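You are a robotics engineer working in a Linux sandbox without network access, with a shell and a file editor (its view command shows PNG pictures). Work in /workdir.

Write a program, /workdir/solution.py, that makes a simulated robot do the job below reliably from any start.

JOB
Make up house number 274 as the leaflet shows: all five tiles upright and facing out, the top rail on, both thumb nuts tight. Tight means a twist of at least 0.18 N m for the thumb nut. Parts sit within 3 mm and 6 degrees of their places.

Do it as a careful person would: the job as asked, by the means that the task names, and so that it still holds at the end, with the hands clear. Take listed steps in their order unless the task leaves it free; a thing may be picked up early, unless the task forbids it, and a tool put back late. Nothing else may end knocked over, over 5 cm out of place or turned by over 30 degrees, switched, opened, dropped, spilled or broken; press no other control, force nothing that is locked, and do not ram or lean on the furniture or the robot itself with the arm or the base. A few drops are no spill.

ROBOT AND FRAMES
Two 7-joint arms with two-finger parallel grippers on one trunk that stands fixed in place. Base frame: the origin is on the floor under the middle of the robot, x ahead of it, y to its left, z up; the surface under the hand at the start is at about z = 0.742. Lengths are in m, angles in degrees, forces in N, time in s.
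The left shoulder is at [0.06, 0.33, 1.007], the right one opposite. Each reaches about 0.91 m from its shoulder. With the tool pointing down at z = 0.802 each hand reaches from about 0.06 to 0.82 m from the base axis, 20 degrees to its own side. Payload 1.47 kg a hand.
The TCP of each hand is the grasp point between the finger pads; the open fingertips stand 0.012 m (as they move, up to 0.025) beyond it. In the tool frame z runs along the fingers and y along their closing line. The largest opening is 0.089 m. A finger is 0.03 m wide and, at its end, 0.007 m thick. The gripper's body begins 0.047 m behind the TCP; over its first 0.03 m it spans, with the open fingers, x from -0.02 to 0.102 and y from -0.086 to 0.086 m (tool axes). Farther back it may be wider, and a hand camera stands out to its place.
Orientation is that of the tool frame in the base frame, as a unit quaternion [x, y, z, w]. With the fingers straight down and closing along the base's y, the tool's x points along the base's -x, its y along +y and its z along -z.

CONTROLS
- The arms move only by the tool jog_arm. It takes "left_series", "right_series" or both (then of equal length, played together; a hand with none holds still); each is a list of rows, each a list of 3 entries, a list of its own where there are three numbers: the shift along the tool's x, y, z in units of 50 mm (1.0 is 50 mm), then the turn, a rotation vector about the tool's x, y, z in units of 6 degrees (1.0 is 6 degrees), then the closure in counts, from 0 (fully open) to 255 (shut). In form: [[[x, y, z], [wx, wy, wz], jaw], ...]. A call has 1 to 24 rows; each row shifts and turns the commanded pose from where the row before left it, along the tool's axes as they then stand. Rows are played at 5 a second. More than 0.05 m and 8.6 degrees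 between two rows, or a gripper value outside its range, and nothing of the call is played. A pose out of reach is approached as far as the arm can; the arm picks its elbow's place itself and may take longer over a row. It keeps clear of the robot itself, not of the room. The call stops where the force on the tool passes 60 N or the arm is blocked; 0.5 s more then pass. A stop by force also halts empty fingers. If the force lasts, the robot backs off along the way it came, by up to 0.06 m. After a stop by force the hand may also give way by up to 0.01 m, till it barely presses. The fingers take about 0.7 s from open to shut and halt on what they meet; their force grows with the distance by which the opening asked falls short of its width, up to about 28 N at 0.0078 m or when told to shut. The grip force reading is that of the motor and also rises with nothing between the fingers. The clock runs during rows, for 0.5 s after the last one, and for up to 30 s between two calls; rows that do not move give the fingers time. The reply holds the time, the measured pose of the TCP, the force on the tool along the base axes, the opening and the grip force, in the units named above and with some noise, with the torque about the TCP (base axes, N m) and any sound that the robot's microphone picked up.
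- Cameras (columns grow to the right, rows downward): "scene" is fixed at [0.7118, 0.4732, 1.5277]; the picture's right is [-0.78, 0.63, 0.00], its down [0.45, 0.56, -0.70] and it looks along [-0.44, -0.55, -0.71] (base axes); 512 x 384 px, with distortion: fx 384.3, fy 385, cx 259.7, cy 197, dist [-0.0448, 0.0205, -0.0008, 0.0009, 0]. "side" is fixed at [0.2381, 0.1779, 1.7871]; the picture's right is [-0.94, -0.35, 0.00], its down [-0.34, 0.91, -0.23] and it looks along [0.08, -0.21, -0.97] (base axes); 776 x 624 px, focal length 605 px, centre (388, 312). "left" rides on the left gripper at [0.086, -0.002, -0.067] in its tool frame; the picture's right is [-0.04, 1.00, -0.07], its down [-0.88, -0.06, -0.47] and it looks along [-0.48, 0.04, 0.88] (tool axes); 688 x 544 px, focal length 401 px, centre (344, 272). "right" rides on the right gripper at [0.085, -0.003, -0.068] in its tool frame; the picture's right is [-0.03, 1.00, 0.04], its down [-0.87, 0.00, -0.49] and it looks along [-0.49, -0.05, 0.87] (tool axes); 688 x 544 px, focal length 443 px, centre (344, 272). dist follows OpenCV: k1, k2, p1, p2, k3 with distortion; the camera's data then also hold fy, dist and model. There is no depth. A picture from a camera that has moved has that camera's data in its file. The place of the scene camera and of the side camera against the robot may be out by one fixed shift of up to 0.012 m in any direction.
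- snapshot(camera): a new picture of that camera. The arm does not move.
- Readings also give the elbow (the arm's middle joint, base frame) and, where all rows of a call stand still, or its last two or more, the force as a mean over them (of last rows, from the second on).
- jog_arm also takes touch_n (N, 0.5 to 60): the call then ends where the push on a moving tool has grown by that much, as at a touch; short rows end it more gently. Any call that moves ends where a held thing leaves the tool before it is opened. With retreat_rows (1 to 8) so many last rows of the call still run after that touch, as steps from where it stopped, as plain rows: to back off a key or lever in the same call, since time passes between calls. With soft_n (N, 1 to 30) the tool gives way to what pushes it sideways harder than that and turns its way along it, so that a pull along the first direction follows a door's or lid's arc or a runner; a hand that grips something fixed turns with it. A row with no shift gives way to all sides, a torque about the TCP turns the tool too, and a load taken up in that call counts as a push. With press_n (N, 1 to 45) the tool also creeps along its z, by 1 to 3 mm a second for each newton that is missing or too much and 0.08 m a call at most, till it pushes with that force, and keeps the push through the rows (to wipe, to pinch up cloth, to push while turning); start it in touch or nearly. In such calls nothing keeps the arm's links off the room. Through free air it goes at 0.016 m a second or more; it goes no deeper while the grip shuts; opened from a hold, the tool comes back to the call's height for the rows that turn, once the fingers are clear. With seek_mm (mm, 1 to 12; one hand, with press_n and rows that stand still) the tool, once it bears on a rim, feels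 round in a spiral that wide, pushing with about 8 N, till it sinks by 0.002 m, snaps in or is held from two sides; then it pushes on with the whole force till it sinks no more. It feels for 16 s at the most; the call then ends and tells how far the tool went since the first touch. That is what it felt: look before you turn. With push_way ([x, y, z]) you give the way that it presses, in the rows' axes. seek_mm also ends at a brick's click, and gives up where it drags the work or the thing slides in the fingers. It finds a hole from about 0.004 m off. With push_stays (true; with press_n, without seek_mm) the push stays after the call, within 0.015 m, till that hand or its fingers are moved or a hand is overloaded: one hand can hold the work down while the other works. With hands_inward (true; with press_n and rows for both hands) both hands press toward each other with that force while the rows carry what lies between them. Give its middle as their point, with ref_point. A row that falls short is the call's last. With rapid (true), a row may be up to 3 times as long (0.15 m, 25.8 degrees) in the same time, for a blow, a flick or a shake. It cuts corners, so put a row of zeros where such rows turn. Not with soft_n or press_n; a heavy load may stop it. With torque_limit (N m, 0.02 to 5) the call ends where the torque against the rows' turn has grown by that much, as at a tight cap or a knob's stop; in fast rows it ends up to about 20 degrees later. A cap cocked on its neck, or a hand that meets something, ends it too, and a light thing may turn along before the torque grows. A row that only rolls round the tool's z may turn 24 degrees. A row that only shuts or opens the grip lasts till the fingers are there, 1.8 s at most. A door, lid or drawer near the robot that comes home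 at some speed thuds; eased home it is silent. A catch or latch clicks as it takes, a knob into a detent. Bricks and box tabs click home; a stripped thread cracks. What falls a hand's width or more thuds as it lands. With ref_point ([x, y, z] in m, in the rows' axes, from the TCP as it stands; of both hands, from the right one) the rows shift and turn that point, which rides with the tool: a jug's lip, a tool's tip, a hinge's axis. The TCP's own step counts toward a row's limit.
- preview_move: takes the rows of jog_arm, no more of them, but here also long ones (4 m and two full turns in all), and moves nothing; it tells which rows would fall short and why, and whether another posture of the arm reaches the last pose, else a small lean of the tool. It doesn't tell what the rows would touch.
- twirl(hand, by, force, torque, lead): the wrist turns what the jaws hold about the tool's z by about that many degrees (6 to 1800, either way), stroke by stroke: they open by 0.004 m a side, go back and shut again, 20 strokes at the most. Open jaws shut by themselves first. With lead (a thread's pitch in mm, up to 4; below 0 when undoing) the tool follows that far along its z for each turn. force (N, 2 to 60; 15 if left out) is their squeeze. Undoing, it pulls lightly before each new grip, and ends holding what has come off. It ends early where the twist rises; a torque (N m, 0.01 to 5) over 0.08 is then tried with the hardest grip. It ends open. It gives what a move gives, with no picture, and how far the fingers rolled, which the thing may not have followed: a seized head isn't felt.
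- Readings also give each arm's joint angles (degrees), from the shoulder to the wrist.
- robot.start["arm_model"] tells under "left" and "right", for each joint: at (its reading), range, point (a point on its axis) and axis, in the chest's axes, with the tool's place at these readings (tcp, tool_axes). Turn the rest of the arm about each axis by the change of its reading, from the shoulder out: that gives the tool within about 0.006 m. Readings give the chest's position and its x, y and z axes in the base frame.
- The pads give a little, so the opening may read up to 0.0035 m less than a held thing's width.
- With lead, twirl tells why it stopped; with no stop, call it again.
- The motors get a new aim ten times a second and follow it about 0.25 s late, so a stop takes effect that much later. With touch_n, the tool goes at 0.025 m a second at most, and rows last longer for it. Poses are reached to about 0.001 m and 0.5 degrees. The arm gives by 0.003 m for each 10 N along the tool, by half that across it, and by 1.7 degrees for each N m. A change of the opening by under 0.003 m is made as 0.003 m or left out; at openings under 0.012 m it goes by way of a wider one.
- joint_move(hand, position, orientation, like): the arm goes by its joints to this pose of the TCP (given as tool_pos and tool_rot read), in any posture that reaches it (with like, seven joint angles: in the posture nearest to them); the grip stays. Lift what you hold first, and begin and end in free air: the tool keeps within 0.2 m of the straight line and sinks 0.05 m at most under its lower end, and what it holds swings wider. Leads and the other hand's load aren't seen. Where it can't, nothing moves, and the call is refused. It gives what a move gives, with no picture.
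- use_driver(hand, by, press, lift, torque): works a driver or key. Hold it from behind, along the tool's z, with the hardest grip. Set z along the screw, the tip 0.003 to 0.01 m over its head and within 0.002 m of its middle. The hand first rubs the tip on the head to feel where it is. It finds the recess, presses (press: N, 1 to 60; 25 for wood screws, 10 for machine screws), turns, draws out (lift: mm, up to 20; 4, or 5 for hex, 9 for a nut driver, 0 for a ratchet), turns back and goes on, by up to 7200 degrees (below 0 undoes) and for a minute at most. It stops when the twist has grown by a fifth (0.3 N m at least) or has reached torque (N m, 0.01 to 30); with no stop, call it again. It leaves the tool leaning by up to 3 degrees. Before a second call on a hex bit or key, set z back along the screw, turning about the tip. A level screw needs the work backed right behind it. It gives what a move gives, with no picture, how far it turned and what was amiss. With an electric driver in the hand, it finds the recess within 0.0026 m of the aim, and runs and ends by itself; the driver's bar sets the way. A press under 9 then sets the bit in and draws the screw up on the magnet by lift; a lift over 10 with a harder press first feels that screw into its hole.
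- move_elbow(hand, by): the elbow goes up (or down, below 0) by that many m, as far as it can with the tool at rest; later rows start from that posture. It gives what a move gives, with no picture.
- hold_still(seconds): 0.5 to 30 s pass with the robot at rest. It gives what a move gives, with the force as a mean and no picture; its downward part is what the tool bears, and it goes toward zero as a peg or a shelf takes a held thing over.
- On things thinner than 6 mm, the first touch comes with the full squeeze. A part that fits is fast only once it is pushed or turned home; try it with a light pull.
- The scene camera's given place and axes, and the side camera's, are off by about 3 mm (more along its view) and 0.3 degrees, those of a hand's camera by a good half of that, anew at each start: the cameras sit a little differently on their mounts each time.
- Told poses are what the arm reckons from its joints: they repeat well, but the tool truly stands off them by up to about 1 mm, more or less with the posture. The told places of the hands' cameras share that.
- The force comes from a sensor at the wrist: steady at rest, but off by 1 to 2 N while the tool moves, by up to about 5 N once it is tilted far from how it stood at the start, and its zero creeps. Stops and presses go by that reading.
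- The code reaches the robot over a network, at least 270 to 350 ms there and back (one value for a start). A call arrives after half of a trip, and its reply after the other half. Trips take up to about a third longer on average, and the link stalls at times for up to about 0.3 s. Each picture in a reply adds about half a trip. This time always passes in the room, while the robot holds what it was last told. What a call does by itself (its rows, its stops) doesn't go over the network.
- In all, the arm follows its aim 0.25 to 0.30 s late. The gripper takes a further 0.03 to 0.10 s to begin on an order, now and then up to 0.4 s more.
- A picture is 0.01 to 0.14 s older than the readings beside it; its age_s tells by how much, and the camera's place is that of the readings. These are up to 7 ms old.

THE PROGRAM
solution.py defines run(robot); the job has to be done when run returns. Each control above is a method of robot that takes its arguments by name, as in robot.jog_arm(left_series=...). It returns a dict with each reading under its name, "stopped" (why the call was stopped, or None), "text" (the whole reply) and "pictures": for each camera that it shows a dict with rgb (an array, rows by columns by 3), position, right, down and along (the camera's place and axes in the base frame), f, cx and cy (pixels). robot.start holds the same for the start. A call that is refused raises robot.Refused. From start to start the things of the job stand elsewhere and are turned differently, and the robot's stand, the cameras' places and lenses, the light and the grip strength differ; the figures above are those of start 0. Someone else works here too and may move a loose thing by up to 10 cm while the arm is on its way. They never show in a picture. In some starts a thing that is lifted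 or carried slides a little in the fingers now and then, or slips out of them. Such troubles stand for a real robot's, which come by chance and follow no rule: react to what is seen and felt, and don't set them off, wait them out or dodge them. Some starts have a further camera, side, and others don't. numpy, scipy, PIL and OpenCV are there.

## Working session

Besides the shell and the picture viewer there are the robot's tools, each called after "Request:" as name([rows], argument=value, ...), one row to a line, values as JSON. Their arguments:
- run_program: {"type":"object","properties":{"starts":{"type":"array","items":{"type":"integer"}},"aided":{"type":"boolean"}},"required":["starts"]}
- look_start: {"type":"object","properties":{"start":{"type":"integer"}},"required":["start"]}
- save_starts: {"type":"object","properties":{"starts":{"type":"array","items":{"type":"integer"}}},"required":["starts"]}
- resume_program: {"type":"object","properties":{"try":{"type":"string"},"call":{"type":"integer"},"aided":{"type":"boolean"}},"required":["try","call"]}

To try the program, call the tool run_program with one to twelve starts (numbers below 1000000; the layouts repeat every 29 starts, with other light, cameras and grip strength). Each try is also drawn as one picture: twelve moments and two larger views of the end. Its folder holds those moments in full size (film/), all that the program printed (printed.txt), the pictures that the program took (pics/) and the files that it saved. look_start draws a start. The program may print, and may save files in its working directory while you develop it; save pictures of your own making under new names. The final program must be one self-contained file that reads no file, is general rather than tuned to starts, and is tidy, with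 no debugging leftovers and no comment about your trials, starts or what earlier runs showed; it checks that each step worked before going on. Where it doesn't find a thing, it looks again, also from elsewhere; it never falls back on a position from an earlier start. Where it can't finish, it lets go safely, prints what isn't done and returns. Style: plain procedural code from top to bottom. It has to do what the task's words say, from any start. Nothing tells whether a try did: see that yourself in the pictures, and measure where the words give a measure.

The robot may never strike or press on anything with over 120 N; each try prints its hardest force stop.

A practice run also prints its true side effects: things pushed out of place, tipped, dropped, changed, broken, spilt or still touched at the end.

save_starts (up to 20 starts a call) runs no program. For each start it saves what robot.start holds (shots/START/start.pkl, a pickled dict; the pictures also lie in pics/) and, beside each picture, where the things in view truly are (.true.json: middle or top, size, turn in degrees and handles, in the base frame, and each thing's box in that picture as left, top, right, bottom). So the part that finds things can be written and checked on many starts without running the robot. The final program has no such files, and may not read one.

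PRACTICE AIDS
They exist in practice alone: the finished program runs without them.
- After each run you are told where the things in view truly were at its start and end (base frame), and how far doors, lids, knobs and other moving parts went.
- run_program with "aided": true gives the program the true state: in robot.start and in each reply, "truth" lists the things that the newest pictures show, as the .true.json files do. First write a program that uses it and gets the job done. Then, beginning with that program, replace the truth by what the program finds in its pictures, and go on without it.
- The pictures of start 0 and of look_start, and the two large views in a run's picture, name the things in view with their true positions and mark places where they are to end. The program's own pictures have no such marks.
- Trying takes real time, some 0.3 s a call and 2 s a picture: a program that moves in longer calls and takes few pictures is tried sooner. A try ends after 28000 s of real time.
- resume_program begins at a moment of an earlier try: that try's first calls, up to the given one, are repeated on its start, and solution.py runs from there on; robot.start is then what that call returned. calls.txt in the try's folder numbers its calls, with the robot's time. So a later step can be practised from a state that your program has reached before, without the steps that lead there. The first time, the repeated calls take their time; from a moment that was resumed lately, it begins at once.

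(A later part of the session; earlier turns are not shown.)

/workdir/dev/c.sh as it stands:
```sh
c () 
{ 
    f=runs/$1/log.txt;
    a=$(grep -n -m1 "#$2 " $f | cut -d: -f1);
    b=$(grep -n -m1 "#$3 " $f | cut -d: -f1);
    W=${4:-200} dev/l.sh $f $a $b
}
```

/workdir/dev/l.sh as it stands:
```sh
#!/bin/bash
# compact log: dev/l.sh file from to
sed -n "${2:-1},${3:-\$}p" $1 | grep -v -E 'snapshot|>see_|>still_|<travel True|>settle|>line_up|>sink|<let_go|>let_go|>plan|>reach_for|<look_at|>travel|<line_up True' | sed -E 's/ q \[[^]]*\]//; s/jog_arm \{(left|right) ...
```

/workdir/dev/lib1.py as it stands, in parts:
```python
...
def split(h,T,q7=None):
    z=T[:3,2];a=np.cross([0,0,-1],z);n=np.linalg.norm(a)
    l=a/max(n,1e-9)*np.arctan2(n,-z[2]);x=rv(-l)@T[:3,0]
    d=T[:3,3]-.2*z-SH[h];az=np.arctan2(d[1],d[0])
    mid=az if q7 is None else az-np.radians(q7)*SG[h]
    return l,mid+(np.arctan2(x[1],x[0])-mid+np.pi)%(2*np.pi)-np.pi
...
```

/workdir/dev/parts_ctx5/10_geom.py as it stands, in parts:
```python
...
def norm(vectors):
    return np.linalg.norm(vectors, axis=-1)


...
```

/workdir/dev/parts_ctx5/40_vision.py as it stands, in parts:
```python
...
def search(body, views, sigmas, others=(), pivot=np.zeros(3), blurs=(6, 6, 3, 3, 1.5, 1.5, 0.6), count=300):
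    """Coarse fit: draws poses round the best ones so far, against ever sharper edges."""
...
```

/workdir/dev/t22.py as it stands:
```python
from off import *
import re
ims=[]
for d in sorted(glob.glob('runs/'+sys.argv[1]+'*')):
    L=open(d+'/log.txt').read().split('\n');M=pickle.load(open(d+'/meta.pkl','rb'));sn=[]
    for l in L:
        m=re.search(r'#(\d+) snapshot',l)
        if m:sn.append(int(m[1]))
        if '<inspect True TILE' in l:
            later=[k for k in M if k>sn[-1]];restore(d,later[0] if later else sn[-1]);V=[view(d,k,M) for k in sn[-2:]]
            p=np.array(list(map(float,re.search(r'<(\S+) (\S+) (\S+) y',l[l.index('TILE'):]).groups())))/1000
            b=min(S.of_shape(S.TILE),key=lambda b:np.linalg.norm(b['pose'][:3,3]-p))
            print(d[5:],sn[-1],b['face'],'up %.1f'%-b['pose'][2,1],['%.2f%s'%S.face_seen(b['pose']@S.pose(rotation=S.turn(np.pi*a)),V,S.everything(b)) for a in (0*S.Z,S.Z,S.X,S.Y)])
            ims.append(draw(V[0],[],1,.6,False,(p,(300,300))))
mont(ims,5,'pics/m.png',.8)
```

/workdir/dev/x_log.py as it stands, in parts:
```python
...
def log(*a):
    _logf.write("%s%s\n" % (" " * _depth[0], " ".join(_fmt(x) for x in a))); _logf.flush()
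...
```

```bash
cd /workdir
source dev/c.sh; c 031_start7 292 303 190 | grep -v TRUTH; echo ...; c 031_start7 346 361 170| grep -v TRUTH;  grep -n "likeliest_place NUT\|inspect" runs/031_start7/log.txt | sed -n 22,44p | cut -c1-170
```

```text
#293 j2} <576.2 30.0 931.0 y58.3 t10.0@58> w26.1 F [-0.3, -1.5, 0.3] T [0.2, -0.03, 0.01] 
<still_there True RAIL<605.8 -103.8 857.8 y88.8 t0.1@158> fit0.51
#295 j3} <608.5 56.5 924.9 y58.3 t10.4@58> w26.1 F [-0.4, -0.9, 0.5] T [0.12, -0.03, 0.0] 
<see_in_hand None NUT<608.6 56.7 892.3 y58.5 t1.3@56> fit0.74
#297 j2} <608.3 56.0 916.4 y58.2 t11.6@59> w26.1 F [-0.4, -1.0, 0.0] T [0.13, -0.04, 0.0] 
#298 j1} <608.3 56.2 916.5 y58.2 t11.6@59> w26.1 F [-0.3, -1.0, 0.0] T [0.14, -0.01, 0.0] 
#299 j9 touch_n=3} <608.7 56.4 914.0 y58.2 t11.6@59> w26.1 F [-0.5, -0.7, 0.8] T [0.1, -0.07, -0.01] stopped in row 7 touch
<sink 0.01178 NUT<609.1 57.2 881.5 y58.5 t0.3@-21> fit0.74
#300 j4 press_n=5  seek_mm=3} <610.0 58.6 909.2 y57.9 t11.6@61> w26.1 F [1.5, 1.7, 0.5] T [0.11, -0.04, 0.01] the right tool went since the first touch: [0.0011, 0.002, -0.0048]|stopped in r
#301 j12 press_n=4  torque_limit=0.25} <609.9 58.7 909.0 y-2.2 t11.4@1> w26.1 F [-0.7, -0.7, 4.3] T [0.16, 0.08, 0.05] 
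#302 j14 touch_n=7} <609.5 58.6 909.3 y-1.8 t11.3@1> w26.1 F [-0.1, 1.1, -5.2] T [0.04, -0.02, 0.04] stopped in row 10 touch
#303 j5 touch_n=5} <609.8 58.6 909.1 y-1.9 t11.3@1> w26.1 F [-1.7, -1.3, 2.9] T [0.03, 0.1, 0.03] 
...
#346 j13 rapid=True} <617.4 70.0 898.6 y59.7 t0.9@53> w39.3 F [-1.0, -1.0, -0.5] T [0.16, -0.17, 0.01] 
#347 j13 torque_limit=0.28 rapid=True} <604.8 52.3 897.8 y-121.9 t0.6@-150> w26.1 F [-4.1, -11.1, -1.1] T [0.1, 0.13, 0.0] 
#348 j13 rapid=True} <616.8 66.8 901.9 y59.3 t0.9@6> w39.3 F [-1.2, -1.1, 0.0] T [0.16, -0.19, 0.01] 
#349 j13 torque_limit=0.28 rapid=True} <608.2 55.6 901.0 y-121.5 t0.5@-150> w26.1 F [-0.7, -8.7, 0.1] T [0.01, -0.14, 0.0] 
#350 j13 rapid=True} <613.6 64.4 898.5 y59.3 t0.3@74> w39.3 F [-1.1, -1.0, 0.2] T [0.16, -0.19, 0.02] 
#351 j13 torque_limit=0.28 rapid=True} <605.8 54.7 897.3 y-122.1 t0.7@-169> w26.1 F [-3.2, -10.4, -3.7] T [0.12, 0.09, -0.02] 
#352 j13 rapid=True} <615.6 65.9 901.9 y59.8 t0.8@21> w39.3 F [-1.0, -1.1, 0.0] T [0.15, -0.15, 0.02] 
#353 j13 torque_limit=0.28 rapid=True} <606.2 52.2 900.4 y-122.4 t0.8@-124> w26.1 F [-3.0, -12.8, 0.1] T [0.04, 0.08, -0.01] 
#354 j13 rapid=True} <616.2 68.2 899.0 y59.8 t0.6@51> w39.3 F [-0.5, -1.2, 0.3] T [0.17, -0.11, 0.03] 
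#355 j13 torque_limit=0.28 rapid=True} <605.2 50.6 898.7 y-121.7 t0.7@-141> w26.1 F [-2.4, -15.4, 0.3] T [0.08, 0.13, 0.17] 
#356 j13 rapid=True} <617.1 70.4 900.3 y59.5 t0.8@45> w39.3 F [-0.7, -1.0, 0.3] T [0.14, -0.11, 0.02] 
#357 j13 torque_limit=0.28 rapid=True} <615.9 66.5 900.0 y44.1 t0.7@12> w26.1 F [-0.1, -0.2, 0.2] T [0.07, -0.15, -0.13] stopped in row 4 (left hand): the torque grew by 
#358 j2 rapid=True} <611.2 57.4 899.8 y59.5 t0.1@29> w39.3 F [-0.9, -1.3, 0.4] T [0.2, -0.13, 0.02] 
#359 j2} <610.4 57.7 900.1 y59.3 t0.1@119> w39.3 F [-0.9, -1.1, 0.3] T [0.16, -0.15, 0.02] 
#360 j4} <610.7 57.7 940.0 y59.3 t0.1@119> w39.3 F [-0.8, -1.2, 0.3] T [0.16, -0.13, 0.01] 
<run_down False NUT<611.2 60.1 869.5 y58.8 t0.1@158> fit0.67
>find_again NUT<611.2 60.1 869.5 y58.8 t0.1@158> fit0.67
#361 j22} <276.8 477.2 1119.1 y20.5 t0.3@100> w39.3 F [-1.0, -1.2, 0.1] T [0.17, -0.15, 0.02] 
1133:  >likeliest_place NUT<594.3 -380.1 748.6 y179.7 t0.0@110> fit0.82 [view383, view385, view387, view389, view392, view394..8]   [t1031 r1454]
1136:  <likeliest_place NUT<594.3 -380.2 748.6 y179.8 t0.0@115> fit0.80 NUT<594.3 -380.1 748.6 y179.7 t0.0@110> fit0.82
1137:  >likeliest_place NUT<611.2 60.1 869.5 y58.8 t0.1@158> fit0.67 [view383, view385, view387, view389, view392, view394..8]   [t1031 r1455]
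1196:  >likeliest_place NUT<594.3 -380.2 748.6 y179.8 t0.0@115> fit0.82 [view403, view405, view407, view409, view412, view414..8]   [t1094 r1530]
1199:  <likeliest_place NUT<594.2 -379.6 748.6 y179.9 t0.0@132> fit0.82 NUT<594.3 -380.2 748.6 y179.8 t0.0@115> fit0.82
1200:  >likeliest_place NUT<611.2 60.1 869.5 y58.8 t0.1@158> fit0.67 [view403, view405, view407, view409, view412, view414..8]   [t1094 r1531]
1303:  >likeliest_place NUT<642.1 -376.5 828.8 y-76.3 t0.2@-88> fit0.81 [view434, view436, view438, view440, view444, view446..8]   [t1188 r1639]
1306:  <likeliest_place NUT<645.7 -382.5 748.6 y-179.9 t0.0@125> fit0.82 NUT<642.1 -376.5 828.8 y-76.3 t0.2@-88> fit0.81
1404:  >likeliest_place NUT<627.4 -330.4 860.5 y58.5 t2.3@-130> fit0.79 [view466, view468, view470, view472, view475, view477..8]   [t1257 r1705]
1407:  <likeliest_place NUT<599.4 -366.1 748.6 y-179.3 t0.0@-154> fit0.82 NUT<627.4 -330.4 860.5 y58.5 t2.3@-130> fit0.79
```

```bash
cd /workdir && grep -E "#(31[0-9]|32[0-9]|33[0-2]) jog" runs/031_start7/log.txt | sed 's/jog_arm//;s/_series//;s/torque_limit/tl/' | cut -c1-190; cat > dev/strokes.py <<'E'
import re,sys,glob,numpy as np
for d in sorted(g for a in sys.argv[1:] for g in glob.glob('/workdir/runs/'+a+'*')):
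    o=[];on=False
    for l in open(d+'/log.txt'):
        if '<plan_strokes' in l:on=True;P=[];F=[];T=[];h=re.search(r'hold=<\S+ \S+ \S+ \S+ t(\d+).*angle=(\d+)',l).groups();st=''
        if on and 'torque_limit' in l:
            F.append(np.linalg.norm(eval(re.search(r'F (\[.*?\])',l)[1])));st+='S' if 'stopped' in l else '.'
        elif on and 'rapid' in l:P.append(list(map(float,re.search(r'} <(\S+) (\S+) (\S+)',l).groups())))
        if '<run_down' in l:
            on=False
            if P:o.append('l%s a%s %d%s d%.0f F%.0f %s'%(*h,st.count('.'),st.lstrip('.'),np.linalg.norm(np.array(P)-P[0],axis=1).max(),max(F),l.split()[1][0]))
    print(d.split('/')[-1],' | '.join(o))
E
python3 dev/strokes.py 027 029 031
```

```text
   #311  {left=5 touch_n=6} <611.4 58.0 940.2 y58.9 t0.1@-60> w39.3 F [-0.6, -1.4, -0.1] T [0.2, -0.11, 0.01] q [11, 31, 20, 81, -11, 70, 91] 
   #313  {left=7 touch_n=6} <611.3 57.6 906.4 y58.8 t0.1@-60> w39.3 F [-0.7, -1.4, -0.1] T [0.2, -0.12, 0.01] q [11, 32, 20, 84, -11, 65, 92] 
   #315  {left=1} <611.4 57.7 905.6 y58.8 t0.1@-60> w39.3 F [-0.6, -1.4, -0.1] T [0.2, -0.11, 0.02] q [11, 32, 20, 84, -11, 65, 92] 
  #316  {left=2 touch_n=6} <611.4 57.9 900.5 y58.9 t0.1@-60> w39.3 F [-0.6, -1.4, 0.0] T [0.22, -0.11, 0.01] q [11, 33, 20, 85, -12, 64, 92] 
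  #317  {left=13 tl=0.28 rapid=True} <610.1 59.7 899.5 y-121.9 t0.3@-124> w27.6 F [-0.1, -6.7, -0.2] T [0.19, -0.07, 0.02] q [-10, 42, 52, 84, -34, 70, -76] 
  #318  {left=13 rapid=True} <612.0 61.3 900.6 y59.6 t0.1@119> w39.6 F [-0.7, -1.3, -0.2] T [0.19, -0.12, 0.01] q [12, 32, 18, 85, -11, 64, 92] 
  #319  {left=13 tl=0.28 rapid=True} <609.2 57.5 899.6 y-121.7 t0.4@-117> w27.3 F [-1.1, -6.8, 0.6] T [0.14, -0.12, 0.01] q [-10, 42, 51, 84, -33, 70, -76] 
  #320  {left=13 rapid=True} <612.5 62.0 899.2 y59.3 t0.5@29> w39.3 F [-0.8, -1.6, -0.1] T [0.23, -0.13, 0.01] q [13, 32, 17, 86, -11, 64, 92] 
  #321  {left=13 tl=0.28 rapid=True} <608.1 56.2 898.8 y-122.3 t0.8@-167> w26.1 F [-2.3, -8.7, 0.0] T [0.23, 0.01, 0.01] q [-9, 42, 50, 83, -32, 70, -78] 
  #322  {left=13 rapid=True} <615.1 64.5 900.9 y59.7 t0.6@41> w39.3 F [-0.9, -0.8, -0.1] T [0.13, -0.15, 0.01] q [13, 32, 16, 85, -10, 64, 91] 
  #323  {left=13 tl=0.28 rapid=True} <606.3 53.9 899.7 y-121.6 t0.7@-132> w26.1 F [-3.1, -10.5, 0.1] T [0.1, 0.15, 0.01] q [-9, 41, 50, 84, -32, 70, -77] 
  #324  {left=13 rapid=True} <615.8 66.9 898.9 y59.6 t0.7@48> w39.3 F [-0.7, -1.2, -0.1] T [0.16, -0.12, 0.02] q [14, 32, 16, 85, -10, 64, 91] 
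  #325  {left=13 tl=0.28 rapid=True} <606.0 54.1 898.8 y-122.0 t0.7@-151> w26.1 F [-2.5, -10.8, -1.3] T [0.15, 0.05, 0.01] q [-8, 41, 49, 84, -31, 69, -77] 
  #326  {left=13 rapid=True} <616.0 66.9 901.1 y59.6 t0.8@13> w39.3 F [-0.6, -1.0, -0.2] T [0.16, -0.1, 0.0] q [14, 32, 15, 86, -10, 63, 91] 
  #327  {left=13 tl=0.28 rapid=True} <605.9 52.0 899.0 y-122.2 t1.1@-163> w26.1 F [-3.3, -12.0, 0.1] T [0.06, 0.17, -0.02] q [-8, 41, 48, 83, -31, 70, -78] 
  #328  {left=13 rapid=True} <616.1 68.1 899.7 y59.8 t1.0@36> w39.3 F [-1.0, -1.3, -0.3] T [0.18, -0.16, 0.01] q [14, 32, 15, 86, -10, 63, 91] 
  #329  {left=13 tl=0.28 rapid=True} <605.6 51.8 899.1 y-122.4 t1.1@-127> w27.9 F [-2.4, -14.0, -0.1] T [0.04, 0.04, -0.02] q [-8, 41, 48, 84, -30, 69, -78] 
  #330  {left=13 rapid=True} <615.9 67.7 901.6 y59.8 t1.1@42> w38.7 F [-1.0, -1.3, 0.1] T [0.18, -0.16, 0.02] q [14, 32, 15, 85, -10, 64, 91] 
  #331  {left=13 tl=0.28 rapid=True} <605.9 52.7 899.0 y-121.8 t0.9@-136> w26.1 F [-3.0, -13.0, 0.1] T [-0.03, 0.11, -0.01] q [-8, 41, 48, 84, -31, 69, -78] 
  #332  {left=13 rapid=True} <616.2 68.1 900.0 y59.5 t1.3@40> w39.3 F [-0.8, -1.5, -0.2] T [0.2, -0.13, 0.01] q [14, 32, 15, 86, -10, 63, 91] 
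027_start102 l0 a180 14SSS d2 F4 T | l50 a90 28SSS d3 F6 T
027_start106 l40 a90 24SSS d4 F3 T | l40 a120 18SSS d2 F3 T
027_start125 l0 a180 13SSS d1 F3 T
027_start140 
027_start37 l0 a180 12SSS d2 F4 T | l0 a180 12SSS d3 F5 T
027_start60 l0 a180 10SSS d4 F4 T | l40 a120 15SSS d3 F5 T
027_start89 l0 a180 10SSS d2 F4 T | l40 a120 15SSS d5 F4 T
027_start99 l0 a180 10SSS d2 F3 T | l40 a120 18S.S.SSS d4 F6 T
029_start293 l0 a180 11SSS d4 F9 T | l40 a90 21SSS d3 F5 T
029_start294 l0 a180 12SSS d2 F2 T | l0 a180 12SSS d1 F3 T
029_start299 l0 a180 14SSS d2 F4 T | l40 a120 21SSS d3 F7 T
029_start300 l0 a180 15S.SS.SSS d9 F13 T | l50 a90 20SSS d6 F6 T
029_start304 l0 a180 12SSS d2 F3 T | l0 a180 12SSS d1 F2 T
029_start308 l20 a120 18SSS d3 F4 T | l30 a120 18SSS d3 F4 T
029_start314 l0 a180 10SSS d8 F8 T | l50 a90 20SSS d2 F3 T
029_start316 l0 a180 11SSS d1 F4 T | l50 a90 23SSS d3 F6 T
031_start11 
031_start16 l0 a180 10SSS d2 F3 T | l0 a180 0SSS d1 F1 T
031_start22 l0 a180 10SSS d2 F2 T | l0 a180 10SSS d2 F5 T | l0 a180 0SSS d0 F1 T | l0 a180 0SSS d1 F2 T
031_start25 l0 a180 7S d17 F25 F | l0 a180 8SSS d2 F4 T | l0 a180 0SSS d0 F2 T
031_start6 l0 a180 15SS.SSS d7 F10 T | l0 a180 0SSS d0 F1 T
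031_start7 l0 a180 20S d10 F16 F | l0 a180 9SSS d1 F2 T | l0 a180 0SSS d0 F1 T | l0 a180 0SSS d2 F3 T
```

```bash
cd /workdir; f=runs/031_start22/log.txt; grep -n "<run_down" $f | cut -c1-80; for k in 2 3; do n=$(grep -n "<run_down" $f | sed -n ${k}p | cut -d: -f1); sed -n $((n-8)),$((n-1))p $f | sed 's/jog_arm//;s/_series//;s/torque_limit/tl/;s/q \[[^]]*\]//' | cut -c1-250; echo; done; grep -n "TRUTH" $f | tail -12 | cut -c1-170
```

```text
1259: <run_down True NUT<667.7 121.9 867.0 y68.8 t0.0@166> fit0.64
1498: <run_down True NUT<631.1 -197.1 867.3 y98.4 t0.0@166> fit0.68
1550:<run_down True NUT<630.5 -197.3 867.6 y98.4 t0.0@166> fit0.67
1603:<run_down True NUT<667.1 120.9 867.5 y68.8 t0.0@166> fit0.69
  #532  {right=13 rapid=True} <632.0 -196.6 897.3 y98.6 t0.5@35> w39.1 F [-0.5, 0.2, -0.1] T [-0.01, -0.06, -0.02]  
  #533  {right=13 tl=0.28 rapid=True} <631.6 -198.4 896.8 y-53.1 t0.2@-26> w25.9 F [0.7, 0.8, 0.1] T [-0.08, -0.08, -0.39]  stopped in row 13 (right hand): the torque grew by the amount asked; the commanded pose is now the measured one
  #534  {right=12 rapid=True} <630.7 -197.8 896.4 y99.1 t0.0@0> w39.1 F [-0.6, 0.0, -0.1] T [-0.01, -0.02, -0.01]  
  #535  {right=21 tl=0.28 rapid=False} <630.8 -197.6 896.5 y97.4 t0.2@93> w27.6 F [0.0, 0.7, 0.2] T [-0.01, -0.03, -0.38]  stopped in row 4 (right hand): the torque grew by the amount asked; the commanded pose is now the measured one
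  #536  {right=2 rapid=True} <630.7 -197.7 896.4 y98.9 t0.2@94> w38.9 F [-0.2, 0.2, 0.2] T [-0.01, -0.01, -0.03]  
  #537  {right=21 tl=0.28 rapid=False} <630.9 -197.4 896.5 y97.5 t0.2@93> w27.6 F [0.4, 0.6, 0.0] T [0.01, -0.03, -0.38]  stopped in row 4 (right hand): the torque grew by the amount asked; the commanded pose is now the measured one
  #538  {right=2} <630.9 -197.4 896.5 y98.1 t0.2@94> w34.8 F [-0.3, 0.1, 0.1] T [0.0, -0.02, -0.01]  
  #539  {right=4} <630.7 -197.6 936.7 y98.1 t0.2@94> w34.8 F [-0.3, 0.1, -0.2] T [-0.01, -0.01, -0.01]  

 #552  {right=2 touch_n=6} <630.1 -198.0 896.1 y99.0 t0.1@-40> w38.4 F [-0.4, 0.1, 0.3] T [0.01, -0.03, -0.02]  
 #553  {right=13 tl=0.18 rapid=True} <630.5 -197.5 896.3 y97.5 t0.1@-41> w25.9 F [0.0, 0.1, 0.7] T [-0.05, 0.01, -0.12]  stopped in row 3 (right hand): the torque grew by the amount asked; the commanded pose is now the measured one
 #554  {right=2 rapid=True} <630.5 -197.6 896.3 y98.2 t0.1@-40> w38.4 F [-0.5, 0.0, 0.1] T [0.01, -0.05, -0.01]  
 #555  {right=21 tl=0.18 rapid=False} <630.6 -197.6 896.3 y93.1 t0.1@-43> w25.9 F [-0.4, 0.5, 0.1] T [-0.12, 0.02, -0.16]  stopped in row 5 (right hand): the torque grew by the amount asked; the commanded pose is now the measured one
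 #556  {right=2 rapid=True} <630.6 -197.4 896.6 y98.9 t0.1@-40> w39.1 F [-0.5, 0.0, 0.2] T [0.01, -0.05, -0.02]  
 #557  {right=21 tl=0.18 rapid=False} <630.8 -197.4 896.9 y92.8 t0.1@-43> w25.9 F [-0.1, 0.3, 0.0] T [0.11, -0.06, -0.08]  stopped in row 7 (right hand): the torque grew by the amount asked; the commanded pose is now the measured one
 #558  {right=2} <630.8 -197.5 896.9 y93.2 t0.1@-43> w33.1 F [-0.3, 0.1, 0.1] T [0.0, -0.03, -0.01]  
 #559  {right=4} <630.3 -197.2 937.1 y93.2 t0.1@-43> w33.1 F [-0.3, 0.0, 0.0] T [0.02, -0.02, -0.02]  

1464:   TRUTH top rail [0.65, -0.039, 0.876] y-97.0; thumb nut [0.668, 0.121, 0.876] y40.0; thumb nut [0.632, -0.199, 0.882] y-16.0
1505:   TRUTH top rail [0.65, -0.039, 0.876] y-97.0; thumb nut [0.668, 0.121, 0.876] y40.0; thumb nut [0.631, -0.199, 0.876] y-166.0
1515:  TRUTH top rail [0.65, -0.039, 0.876] y-97.0; thumb nut [0.668, 0.121, 0.876] y40.0; thumb nut [0.631, -0.199, 0.876] y-166.0
1526:  TRUTH top rail [0.65, -0.039, 0.876] y-97.0; thumb nut [0.668, 0.121, 0.876] y40.0; thumb nut [0.631, -0.199, 0.876] y-166.0
1531:  TRUTH top rail [0.65, -0.039, 0.876] y-97.0; thumb nut [0.668, 0.121, 0.876] y40.0; thumb nut [0.631, -0.199, 0.876] y-166.0
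1536:  TRUTH top rail [0.65, -0.039, 0.876] y-97.0; thumb nut [0.668, 0.121, 0.876] y40.0; thumb nut [0.631, -0.199, 0.876] y-166.0
1557:  TRUTH top rail [0.65, -0.039, 0.876] y-97.0; thumb nut [0.668, 0.121, 0.876] y40.0; thumb nut [0.631, -0.199, 0.876] y-156.0
1566:  TRUTH top rail [0.65, -0.039, 0.876] y-97.0; thumb nut [0.668, 0.121, 0.876] y40.0; thumb nut [0.631, -0.199, 0.876] y-156.0
1581:  TRUTH top rail [0.65, -0.039, 0.876] y-97.0; thumb nut [0.668, 0.121, 0.876] y40.0; thumb nut [0.631, -0.199, 0.876] y-156.0
1586:  TRUTH top rail [0.65, -0.039, 0.876] y-97.0; thumb nut [0.668, 0.121, 0.876] y40.0; thumb nut [0.631, -0.199, 0.876] y-156.0
1591:  TRUTH top rail [0.65, -0.039, 0.876] y-97.0; thumb nut [0.668, 0.121, 0.876] y40.0; thumb nut [0.631, -0.199, 0.876] y-156.0
1611:  TRUTH top rail [0.65, -0.039, 0.876] y-97.0; thumb nut [0.668, 0.121, 0.876] y37.0; thumb nut [0.632, -0.199, 0.876] y-156.0
```

```bash
cd /workdir && cat > dev/twist.py <<'E'
import re,sys,glob,numpy as np
for d in sorted(g for a in sys.argv[1:] for g in glob.glob('/workdir/runs/'+a+'*')):
    o=[];R=[]
    for l in open(d+'/log.txt'):
        if '<plan_strokes' in l:R=[];h=re.search(r'hold=<\S+ \S+ \S+ \S+ t(\d+)',l)[1]
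        if 'jog_arm' in l and ' T [' in l:R.append((eval(re.search(r' T (\[.*?\])',l)[1])[2],'torque grew' in l,float(re.search(r' y(\S+)',l[l.index('} <'):])[1]),float(re.search(r' w(\S+)',l)[1])))
        if '<run_down True' in l:
            o.append('l%s '%h+' '.join('%.2f/%.0fd'%(R[i+1][0]-R[i][0],(R[i-1][2]-R[i][2]+30)%360-30) for i in range(len(R)-1) if R[i][1])[-40:])
    if o:print(d.split('/')[-1],' | '.join(o))
E
python3 dev/twist.py 026 027 029 031
```

```text
026_start100 l0 0.15/50d 0.05/6d 0.05/6d | l50 -0.03/37d 0.04/2d 0.02/2d
026_start104 l0 0.31/166d 0.19/1d 0.18/1d | l40 0.25/22d 0.06/10d 0.09/10d
026_start114 l30 0.12/112d 0.29/15d 0.29/15d | l30 0.27/81d 0.24/1d 0.29/20d
026_start88 l0 0.31/49d 0.27/5d 0.23/5d | l0 0.30/75d 0.11/1d 0.17/1d
027_start102 l0 0.25/32d 0.14/6d 0.08/3d | l50 0.38/2d 0.26/1d 0.22/1d
027_start106 l40 -0.04/90d 0.07/0d 0.14/1d | l40 0.08/106d -0.02/17d 0.23/17d
027_start125 l0 0.09/179d 0.08/0d 0.06/1d
027_start37 l0 0.28/95d -0.08/8d 0.07/7d | l0 0.19/127d -0.04/0d -0.03/0d
027_start60 l0 -0.03/57d -0.01/14d 0.15/14d | l40 0.26/68d 0.16/25d 0.13/25d
027_start89 l0 0.21/64d 0.06/21d 0.06/21d | l40 0.24/65d 0.07/23d 0.06/22d
027_start99 l0 -0.02/75d 0.05/2d 0.07/1d | l40 8/28d 0.27/82d -0.08/35d 0.03/4d 0.01/1d
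029_start293 l0 0.09/66d 0.27/1d 0.28/1d | l40 0.10/89d 0.11/0d 0.15/0d
029_start294 l0 0.27/165d 0.09/0d 0.12/0d | l0 0.17/170d 0.03/0d 0.02/0d
029_start299 l0 0.22/16d 0.21/17d 0.22/17d | l40 0.07/60d -0.05/15d 0.08/15d
029_start300 l0 /34d 0.02/2d -0.16/38d -0.02/1d -0.03/0d | l50 -0.22/61d -0.15/19d 0.13/17d
029_start304 l0 0.25/142d 0.11/10d 0.06/10d | l0 0.07/180d 0.13/1d 0.07/2d
029_start308 l20 0.32/45d 0.19/1d 0.27/0d | l30 0.07/44d 0.14/1d 0.17/1d
029_start314 l0 0.12/93d 0.08/8d 0.17/1d | l50 0.09/28d -0.02/16d 0.11/16d
029_start316 l0 0.10/153d 0.00/21d 0.02/21d | l50 -0.11/46d -0.11/0d -0.09/0d
031_start16 l0 0.01/141d 0.06/10d 0.05/10d | l0 -0.08/11d 0.17/8d 0.16/9d
031_start22 l0 0.23/142d 0.09/6d 0.14/6d | l0 0.38/152d 0.35/2d 0.37/1d | l0 0.11/2d 0.14/5d 0.07/6d | l0 0.26/10d 0.32/9d 0.23/8d
031_start25 l0 0.15/96d 0.19/3d 0.08/1d | l0 0.06/3d 0.25/1d 0.25/0d
031_start6 l0 01/93d 0.01/30d 0.24/33d 0.03/1d 0.05/1d | l0 0.06/2d 0.03/0d 0.00/0d
031_start7 l0 0.31/154d 0.22/19d 0.16/19d | l0 0.38/24d 0.07/0d 0.19/1d | l0 -0.04/19d 0.22/1d 0.30/16d
```

```bash
cd /workdir && sed -i "s|'%.2f/%.0fd'%(R\[i+1\]\[0\]-R\[i\]\[0\],|'%.2f/w%.1f/%.0fd'%(R[i+1][0]-R[i][0],R[i][3]-min(r[3] for r in R[-30:]),|; s/\[-40:\]/[-45:]/" dev/twist.py && python3 dev/twist.py 027 029 031; f=runs/029_start300/log.txt; n=$(grep -n "<run_down" $f | sed -n 1p | cut -d: -f1); sed -n $((n-18)),$((n-2))p $f | sed 's/jog_arm//;s/_series//;s/torque_limit/tl/;s/q \[[^]]*\]//' | cut -c1-150
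```

```text
027_start102 l0 0.25/w0.0/32d 0.14/w1.6/6d 0.08/w1.3/3d | l50 0.38/w0.0/2d 0.26/w0.0/1d 0.22/w0.0/1d
027_start106 l40 -0.04/w0.3/90d 0.07/w0.0/0d 0.14/w0.0/1d | l40 0.08/w0.0/106d -0.02/w0.0/17d 0.23/w0.0/17d
027_start125 l0 0.09/w0.0/179d 0.08/w0.0/0d 0.06/w0.0/1d
027_start37 l0 0.28/w0.0/95d -0.08/w0.0/8d 0.07/w0.0/7d | l0 0.19/w0.0/127d -0.04/w1.2/0d -0.03/w0.8/0d
027_start60 l0 -0.03/w0.4/57d -0.01/w0.4/14d 0.15/w0.4/14d | l40 0.26/w0.0/68d 0.16/w0.4/25d 0.13/w0.4/25d
027_start89 l0 0.21/w0.5/64d 0.06/w0.5/21d 0.06/w0.5/21d | l40 0.24/w0.0/65d 0.07/w0.5/23d 0.06/w0.5/22d
027_start99 l0 -0.02/w0.4/75d 0.05/w2.0/2d 0.07/w2.0/1d | l40 /82d -0.08/w0.4/35d 0.03/w2.0/4d 0.01/w1.6/1d
029_start293 l0 0.09/w0.6/66d 0.27/w2.0/1d 0.28/w2.0/1d | l40 0.10/w0.0/89d 0.11/w0.0/0d 0.15/w0.0/0d
029_start294 l0 0.27/w0.0/165d 0.09/w1.5/0d 0.12/w1.5/0d | l0 0.17/w0.0/170d 0.03/w1.1/0d 0.02/w1.1/0d
029_start299 l0 0.22/w0.0/16d 0.21/w0.0/17d 0.22/w0.0/17d | l40 0.07/w0.0/60d -0.05/w0.0/15d 0.08/w0.0/15d
029_start300 l0 2d -0.16/w0.3/38d -0.02/w1.0/1d -0.03/w1.0/0d | l50 -0.22/w0.0/61d -0.15/w0.3/19d 0.13/w0.0/17d
029_start304 l0 0.25/w0.0/142d 0.11/w0.0/10d 0.06/w0.4/10d | l0 0.07/w0.0/180d 0.13/w0.0/1d 0.07/w0.0/2d
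029_start308 l20 0.32/w0.0/45d 0.19/w0.0/1d 0.27/w0.0/0d | l30 0.07/w0.0/44d 0.14/w0.0/1d 0.17/w0.0/1d
029_start314 l0 0.12/w2.2/93d 0.08/w1.9/8d 0.17/w1.9/1d | l50 0.09/w1.4/28d -0.02/w0.0/16d 0.11/w0.0/16d
029_start316 l0 0.10/w0.5/153d 0.00/w0.5/21d 0.02/w0.5/21d | l50 -0.11/w0.3/46d -0.11/w0.3/0d -0.09/w0.3/0d
031_start16 l0 0.01/w0.3/141d 0.06/w0.3/10d 0.05/w0.3/10d | l0 -0.08/w0.3/11d 0.17/w0.3/8d 0.16/w0.0/9d
031_start22 l0 0.23/w0.0/142d 0.09/w0.0/6d 0.14/w0.0/6d | l0 0.38/w0.0/152d 0.35/w1.7/2d 0.37/w1.7/1d | l0 0.11/w0.0/2d 0.14/w0.0/5d 0.07/w0.0/6d | l0 0.26/w0.0/10d 0.32/w0.2/9d 0.23/w0.2/8d
031_start25 l0 0.15/w0.0/96d 0.19/w0.6/3d 0.08/w1.3/1d | l0 0.06/w0.0/3d 0.25/w0.4/1d 0.25/w0.4/0d
031_start6 l0 0/30d 0.24/w0.0/33d 0.03/w1.7/1d 0.05/w1.7/1d | l0 0.06/w0.0/2d 0.03/w0.0/0d 0.00/w0.0/0d
031_start7 l0 0.31/w0.0/154d 0.22/w0.0/19d 0.16/w0.0/19d | l0 0.38/w0.0/24d 0.07/w1.8/0d 0.19/w1.8/1d | l0 -0.04/w0.3/19d 0.22/w1.8/1d 0.30/w0.0/16d
  #303  {left=13 rapid=True} <623.4 194.1 870.3 y71.0 t0.7@125> w37.0 F [-0.1, -0.3, 0.1] T [0.04, 0.03, 0.0]  
  #304  {left=13 tl=0.28 rapid=True} <624.8 181.1 870.3 y-53.3 t0.9@-56> w24.4 F [1.0, 1.6, -0.9] T [0.01, -0.13, 0.13]  stopped in row 11 (left hand)
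  #305  {left=10 rapid=True} <624.2 187.3 874.1 y70.4 t0.3@-171> w37.3 F [-0.3, -0.1, 0.2] T [0.01, -0.01, 0.0]  
  #306  {left=21 tl=0.28 rapid=False} <625.0 186.6 874.8 y40.4 t0.2@-114> w24.1 F [2.2, -2.1, 0.3] T [-0.05, -0.07, 0.08]  
  #307  {left=3 rapid=True} <624.3 187.8 874.5 y70.5 t0.3@170> w37.3 F [-0.1, 0.0, 0.1] T [0.0, 0.02, 0.0]  
  #308  {left=13 tl=0.28 rapid=True} <625.2 185.8 875.2 y36.6 t0.1@-71> w23.8 F [0.4, -0.2, 0.1] T [-0.01, -0.03, -0.1]  stopped in row 4 (left hand):
  #309  {left=4 rapid=True} <623.8 188.0 874.4 y71.4 t0.3@99> w37.3 F [-0.3, -0.3, 0.5] T [0.04, 0.0, 0.01]  
  #310  {left=21 tl=0.28 rapid=False} <625.0 188.1 874.1 y69.8 t0.3@-10> w25.1 F [0.9, -0.6, 0.3] T [0.0, 0.01, -0.02]  stopped in row 4 (left hand): 
  #311  {left=2 rapid=True} <624.9 188.2 873.8 y70.4 t0.3@-9> w36.3 F [-0.3, -0.1, -0.1] T [0.02, 0.01, 0.0]  
  #312  {left=21 tl=0.28 rapid=False} <625.4 186.8 874.0 y40.5 t0.3@-24> w24.4 F [3.0, -3.2, 0.2] T [-0.03, -0.11, -0.09]  
  #313  {left=3 rapid=True} <625.0 188.7 873.4 y70.9 t0.0@0> w36.3 F [0.0, 0.1, 0.4] T [-0.01, 0.03, 0.0]  
  #314  {left=13 tl=0.28 rapid=True} <625.2 186.4 873.9 y32.5 t0.3@-10> w24.1 F [0.7, 1.0, 0.3] T [0.02, -0.06, 0.16]  stopped in row 6 (left hand): t
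  #315  {left=4 rapid=True} <624.8 187.0 873.7 y70.6 t0.3@-118> w37.3 F [-0.5, 0.4, 0.0] T [-0.06, -0.05, 0.0]  
  #316  {left=21 tl=0.28 rapid=False} <625.1 187.4 873.4 y69.9 t0.3@-118> w24.8 F [0.0, 0.2, 0.1] T [-0.07, -0.06, 0.02]  stopped in row 4 (left hand)
  #317  {left=2 rapid=True} <624.7 188.0 873.2 y70.4 t0.3@-99> w37.0 F [-0.1, -0.1, 0.0] T [0.01, 0.02, 0.0]  
  #318  {left=21 tl=0.28 rapid=False} <625.1 187.4 873.4 y70.0 t0.1@-54> w24.8 F [0.8, -0.3, -0.2] T [-0.01, -0.01, 0.03]  stopped in row 4 (left hand
  #319  {left=2} <625.1 187.5 873.3 y70.0 t0.0@0> w32.0 F [-0.1, -0.3, -0.2] T [0.03, 0.03, 0.0]  
```

```bash
cd /workdir; python3 dev/t22.py '031_start[267]'
```

```text
031_start22 99 sprig up -0.1 ['0.97sprig', '0.224', '0.157', '0.00']
031_start22 186 7 up 0.9 ['0.977', '0.00', '0.00', '0.522']
031_start25 87 sprig up 0.0 ['0.00', '0.00', '0.00', '0.064']
031_start25 148 sprig up -0.0 ['0.00', '0.00', '0.00', '0.00']
031_start6 96 sprig up 0.0 ['0.00', '0.61sprig', '0.332', '0.00']
031_start6 159 sprig up -0.0 ['0.00', '0.00', '0.00', '0.00']
031_start7 119 sprig up -1.0 ['0.00', '0.032', '0.224', '0.00']
```

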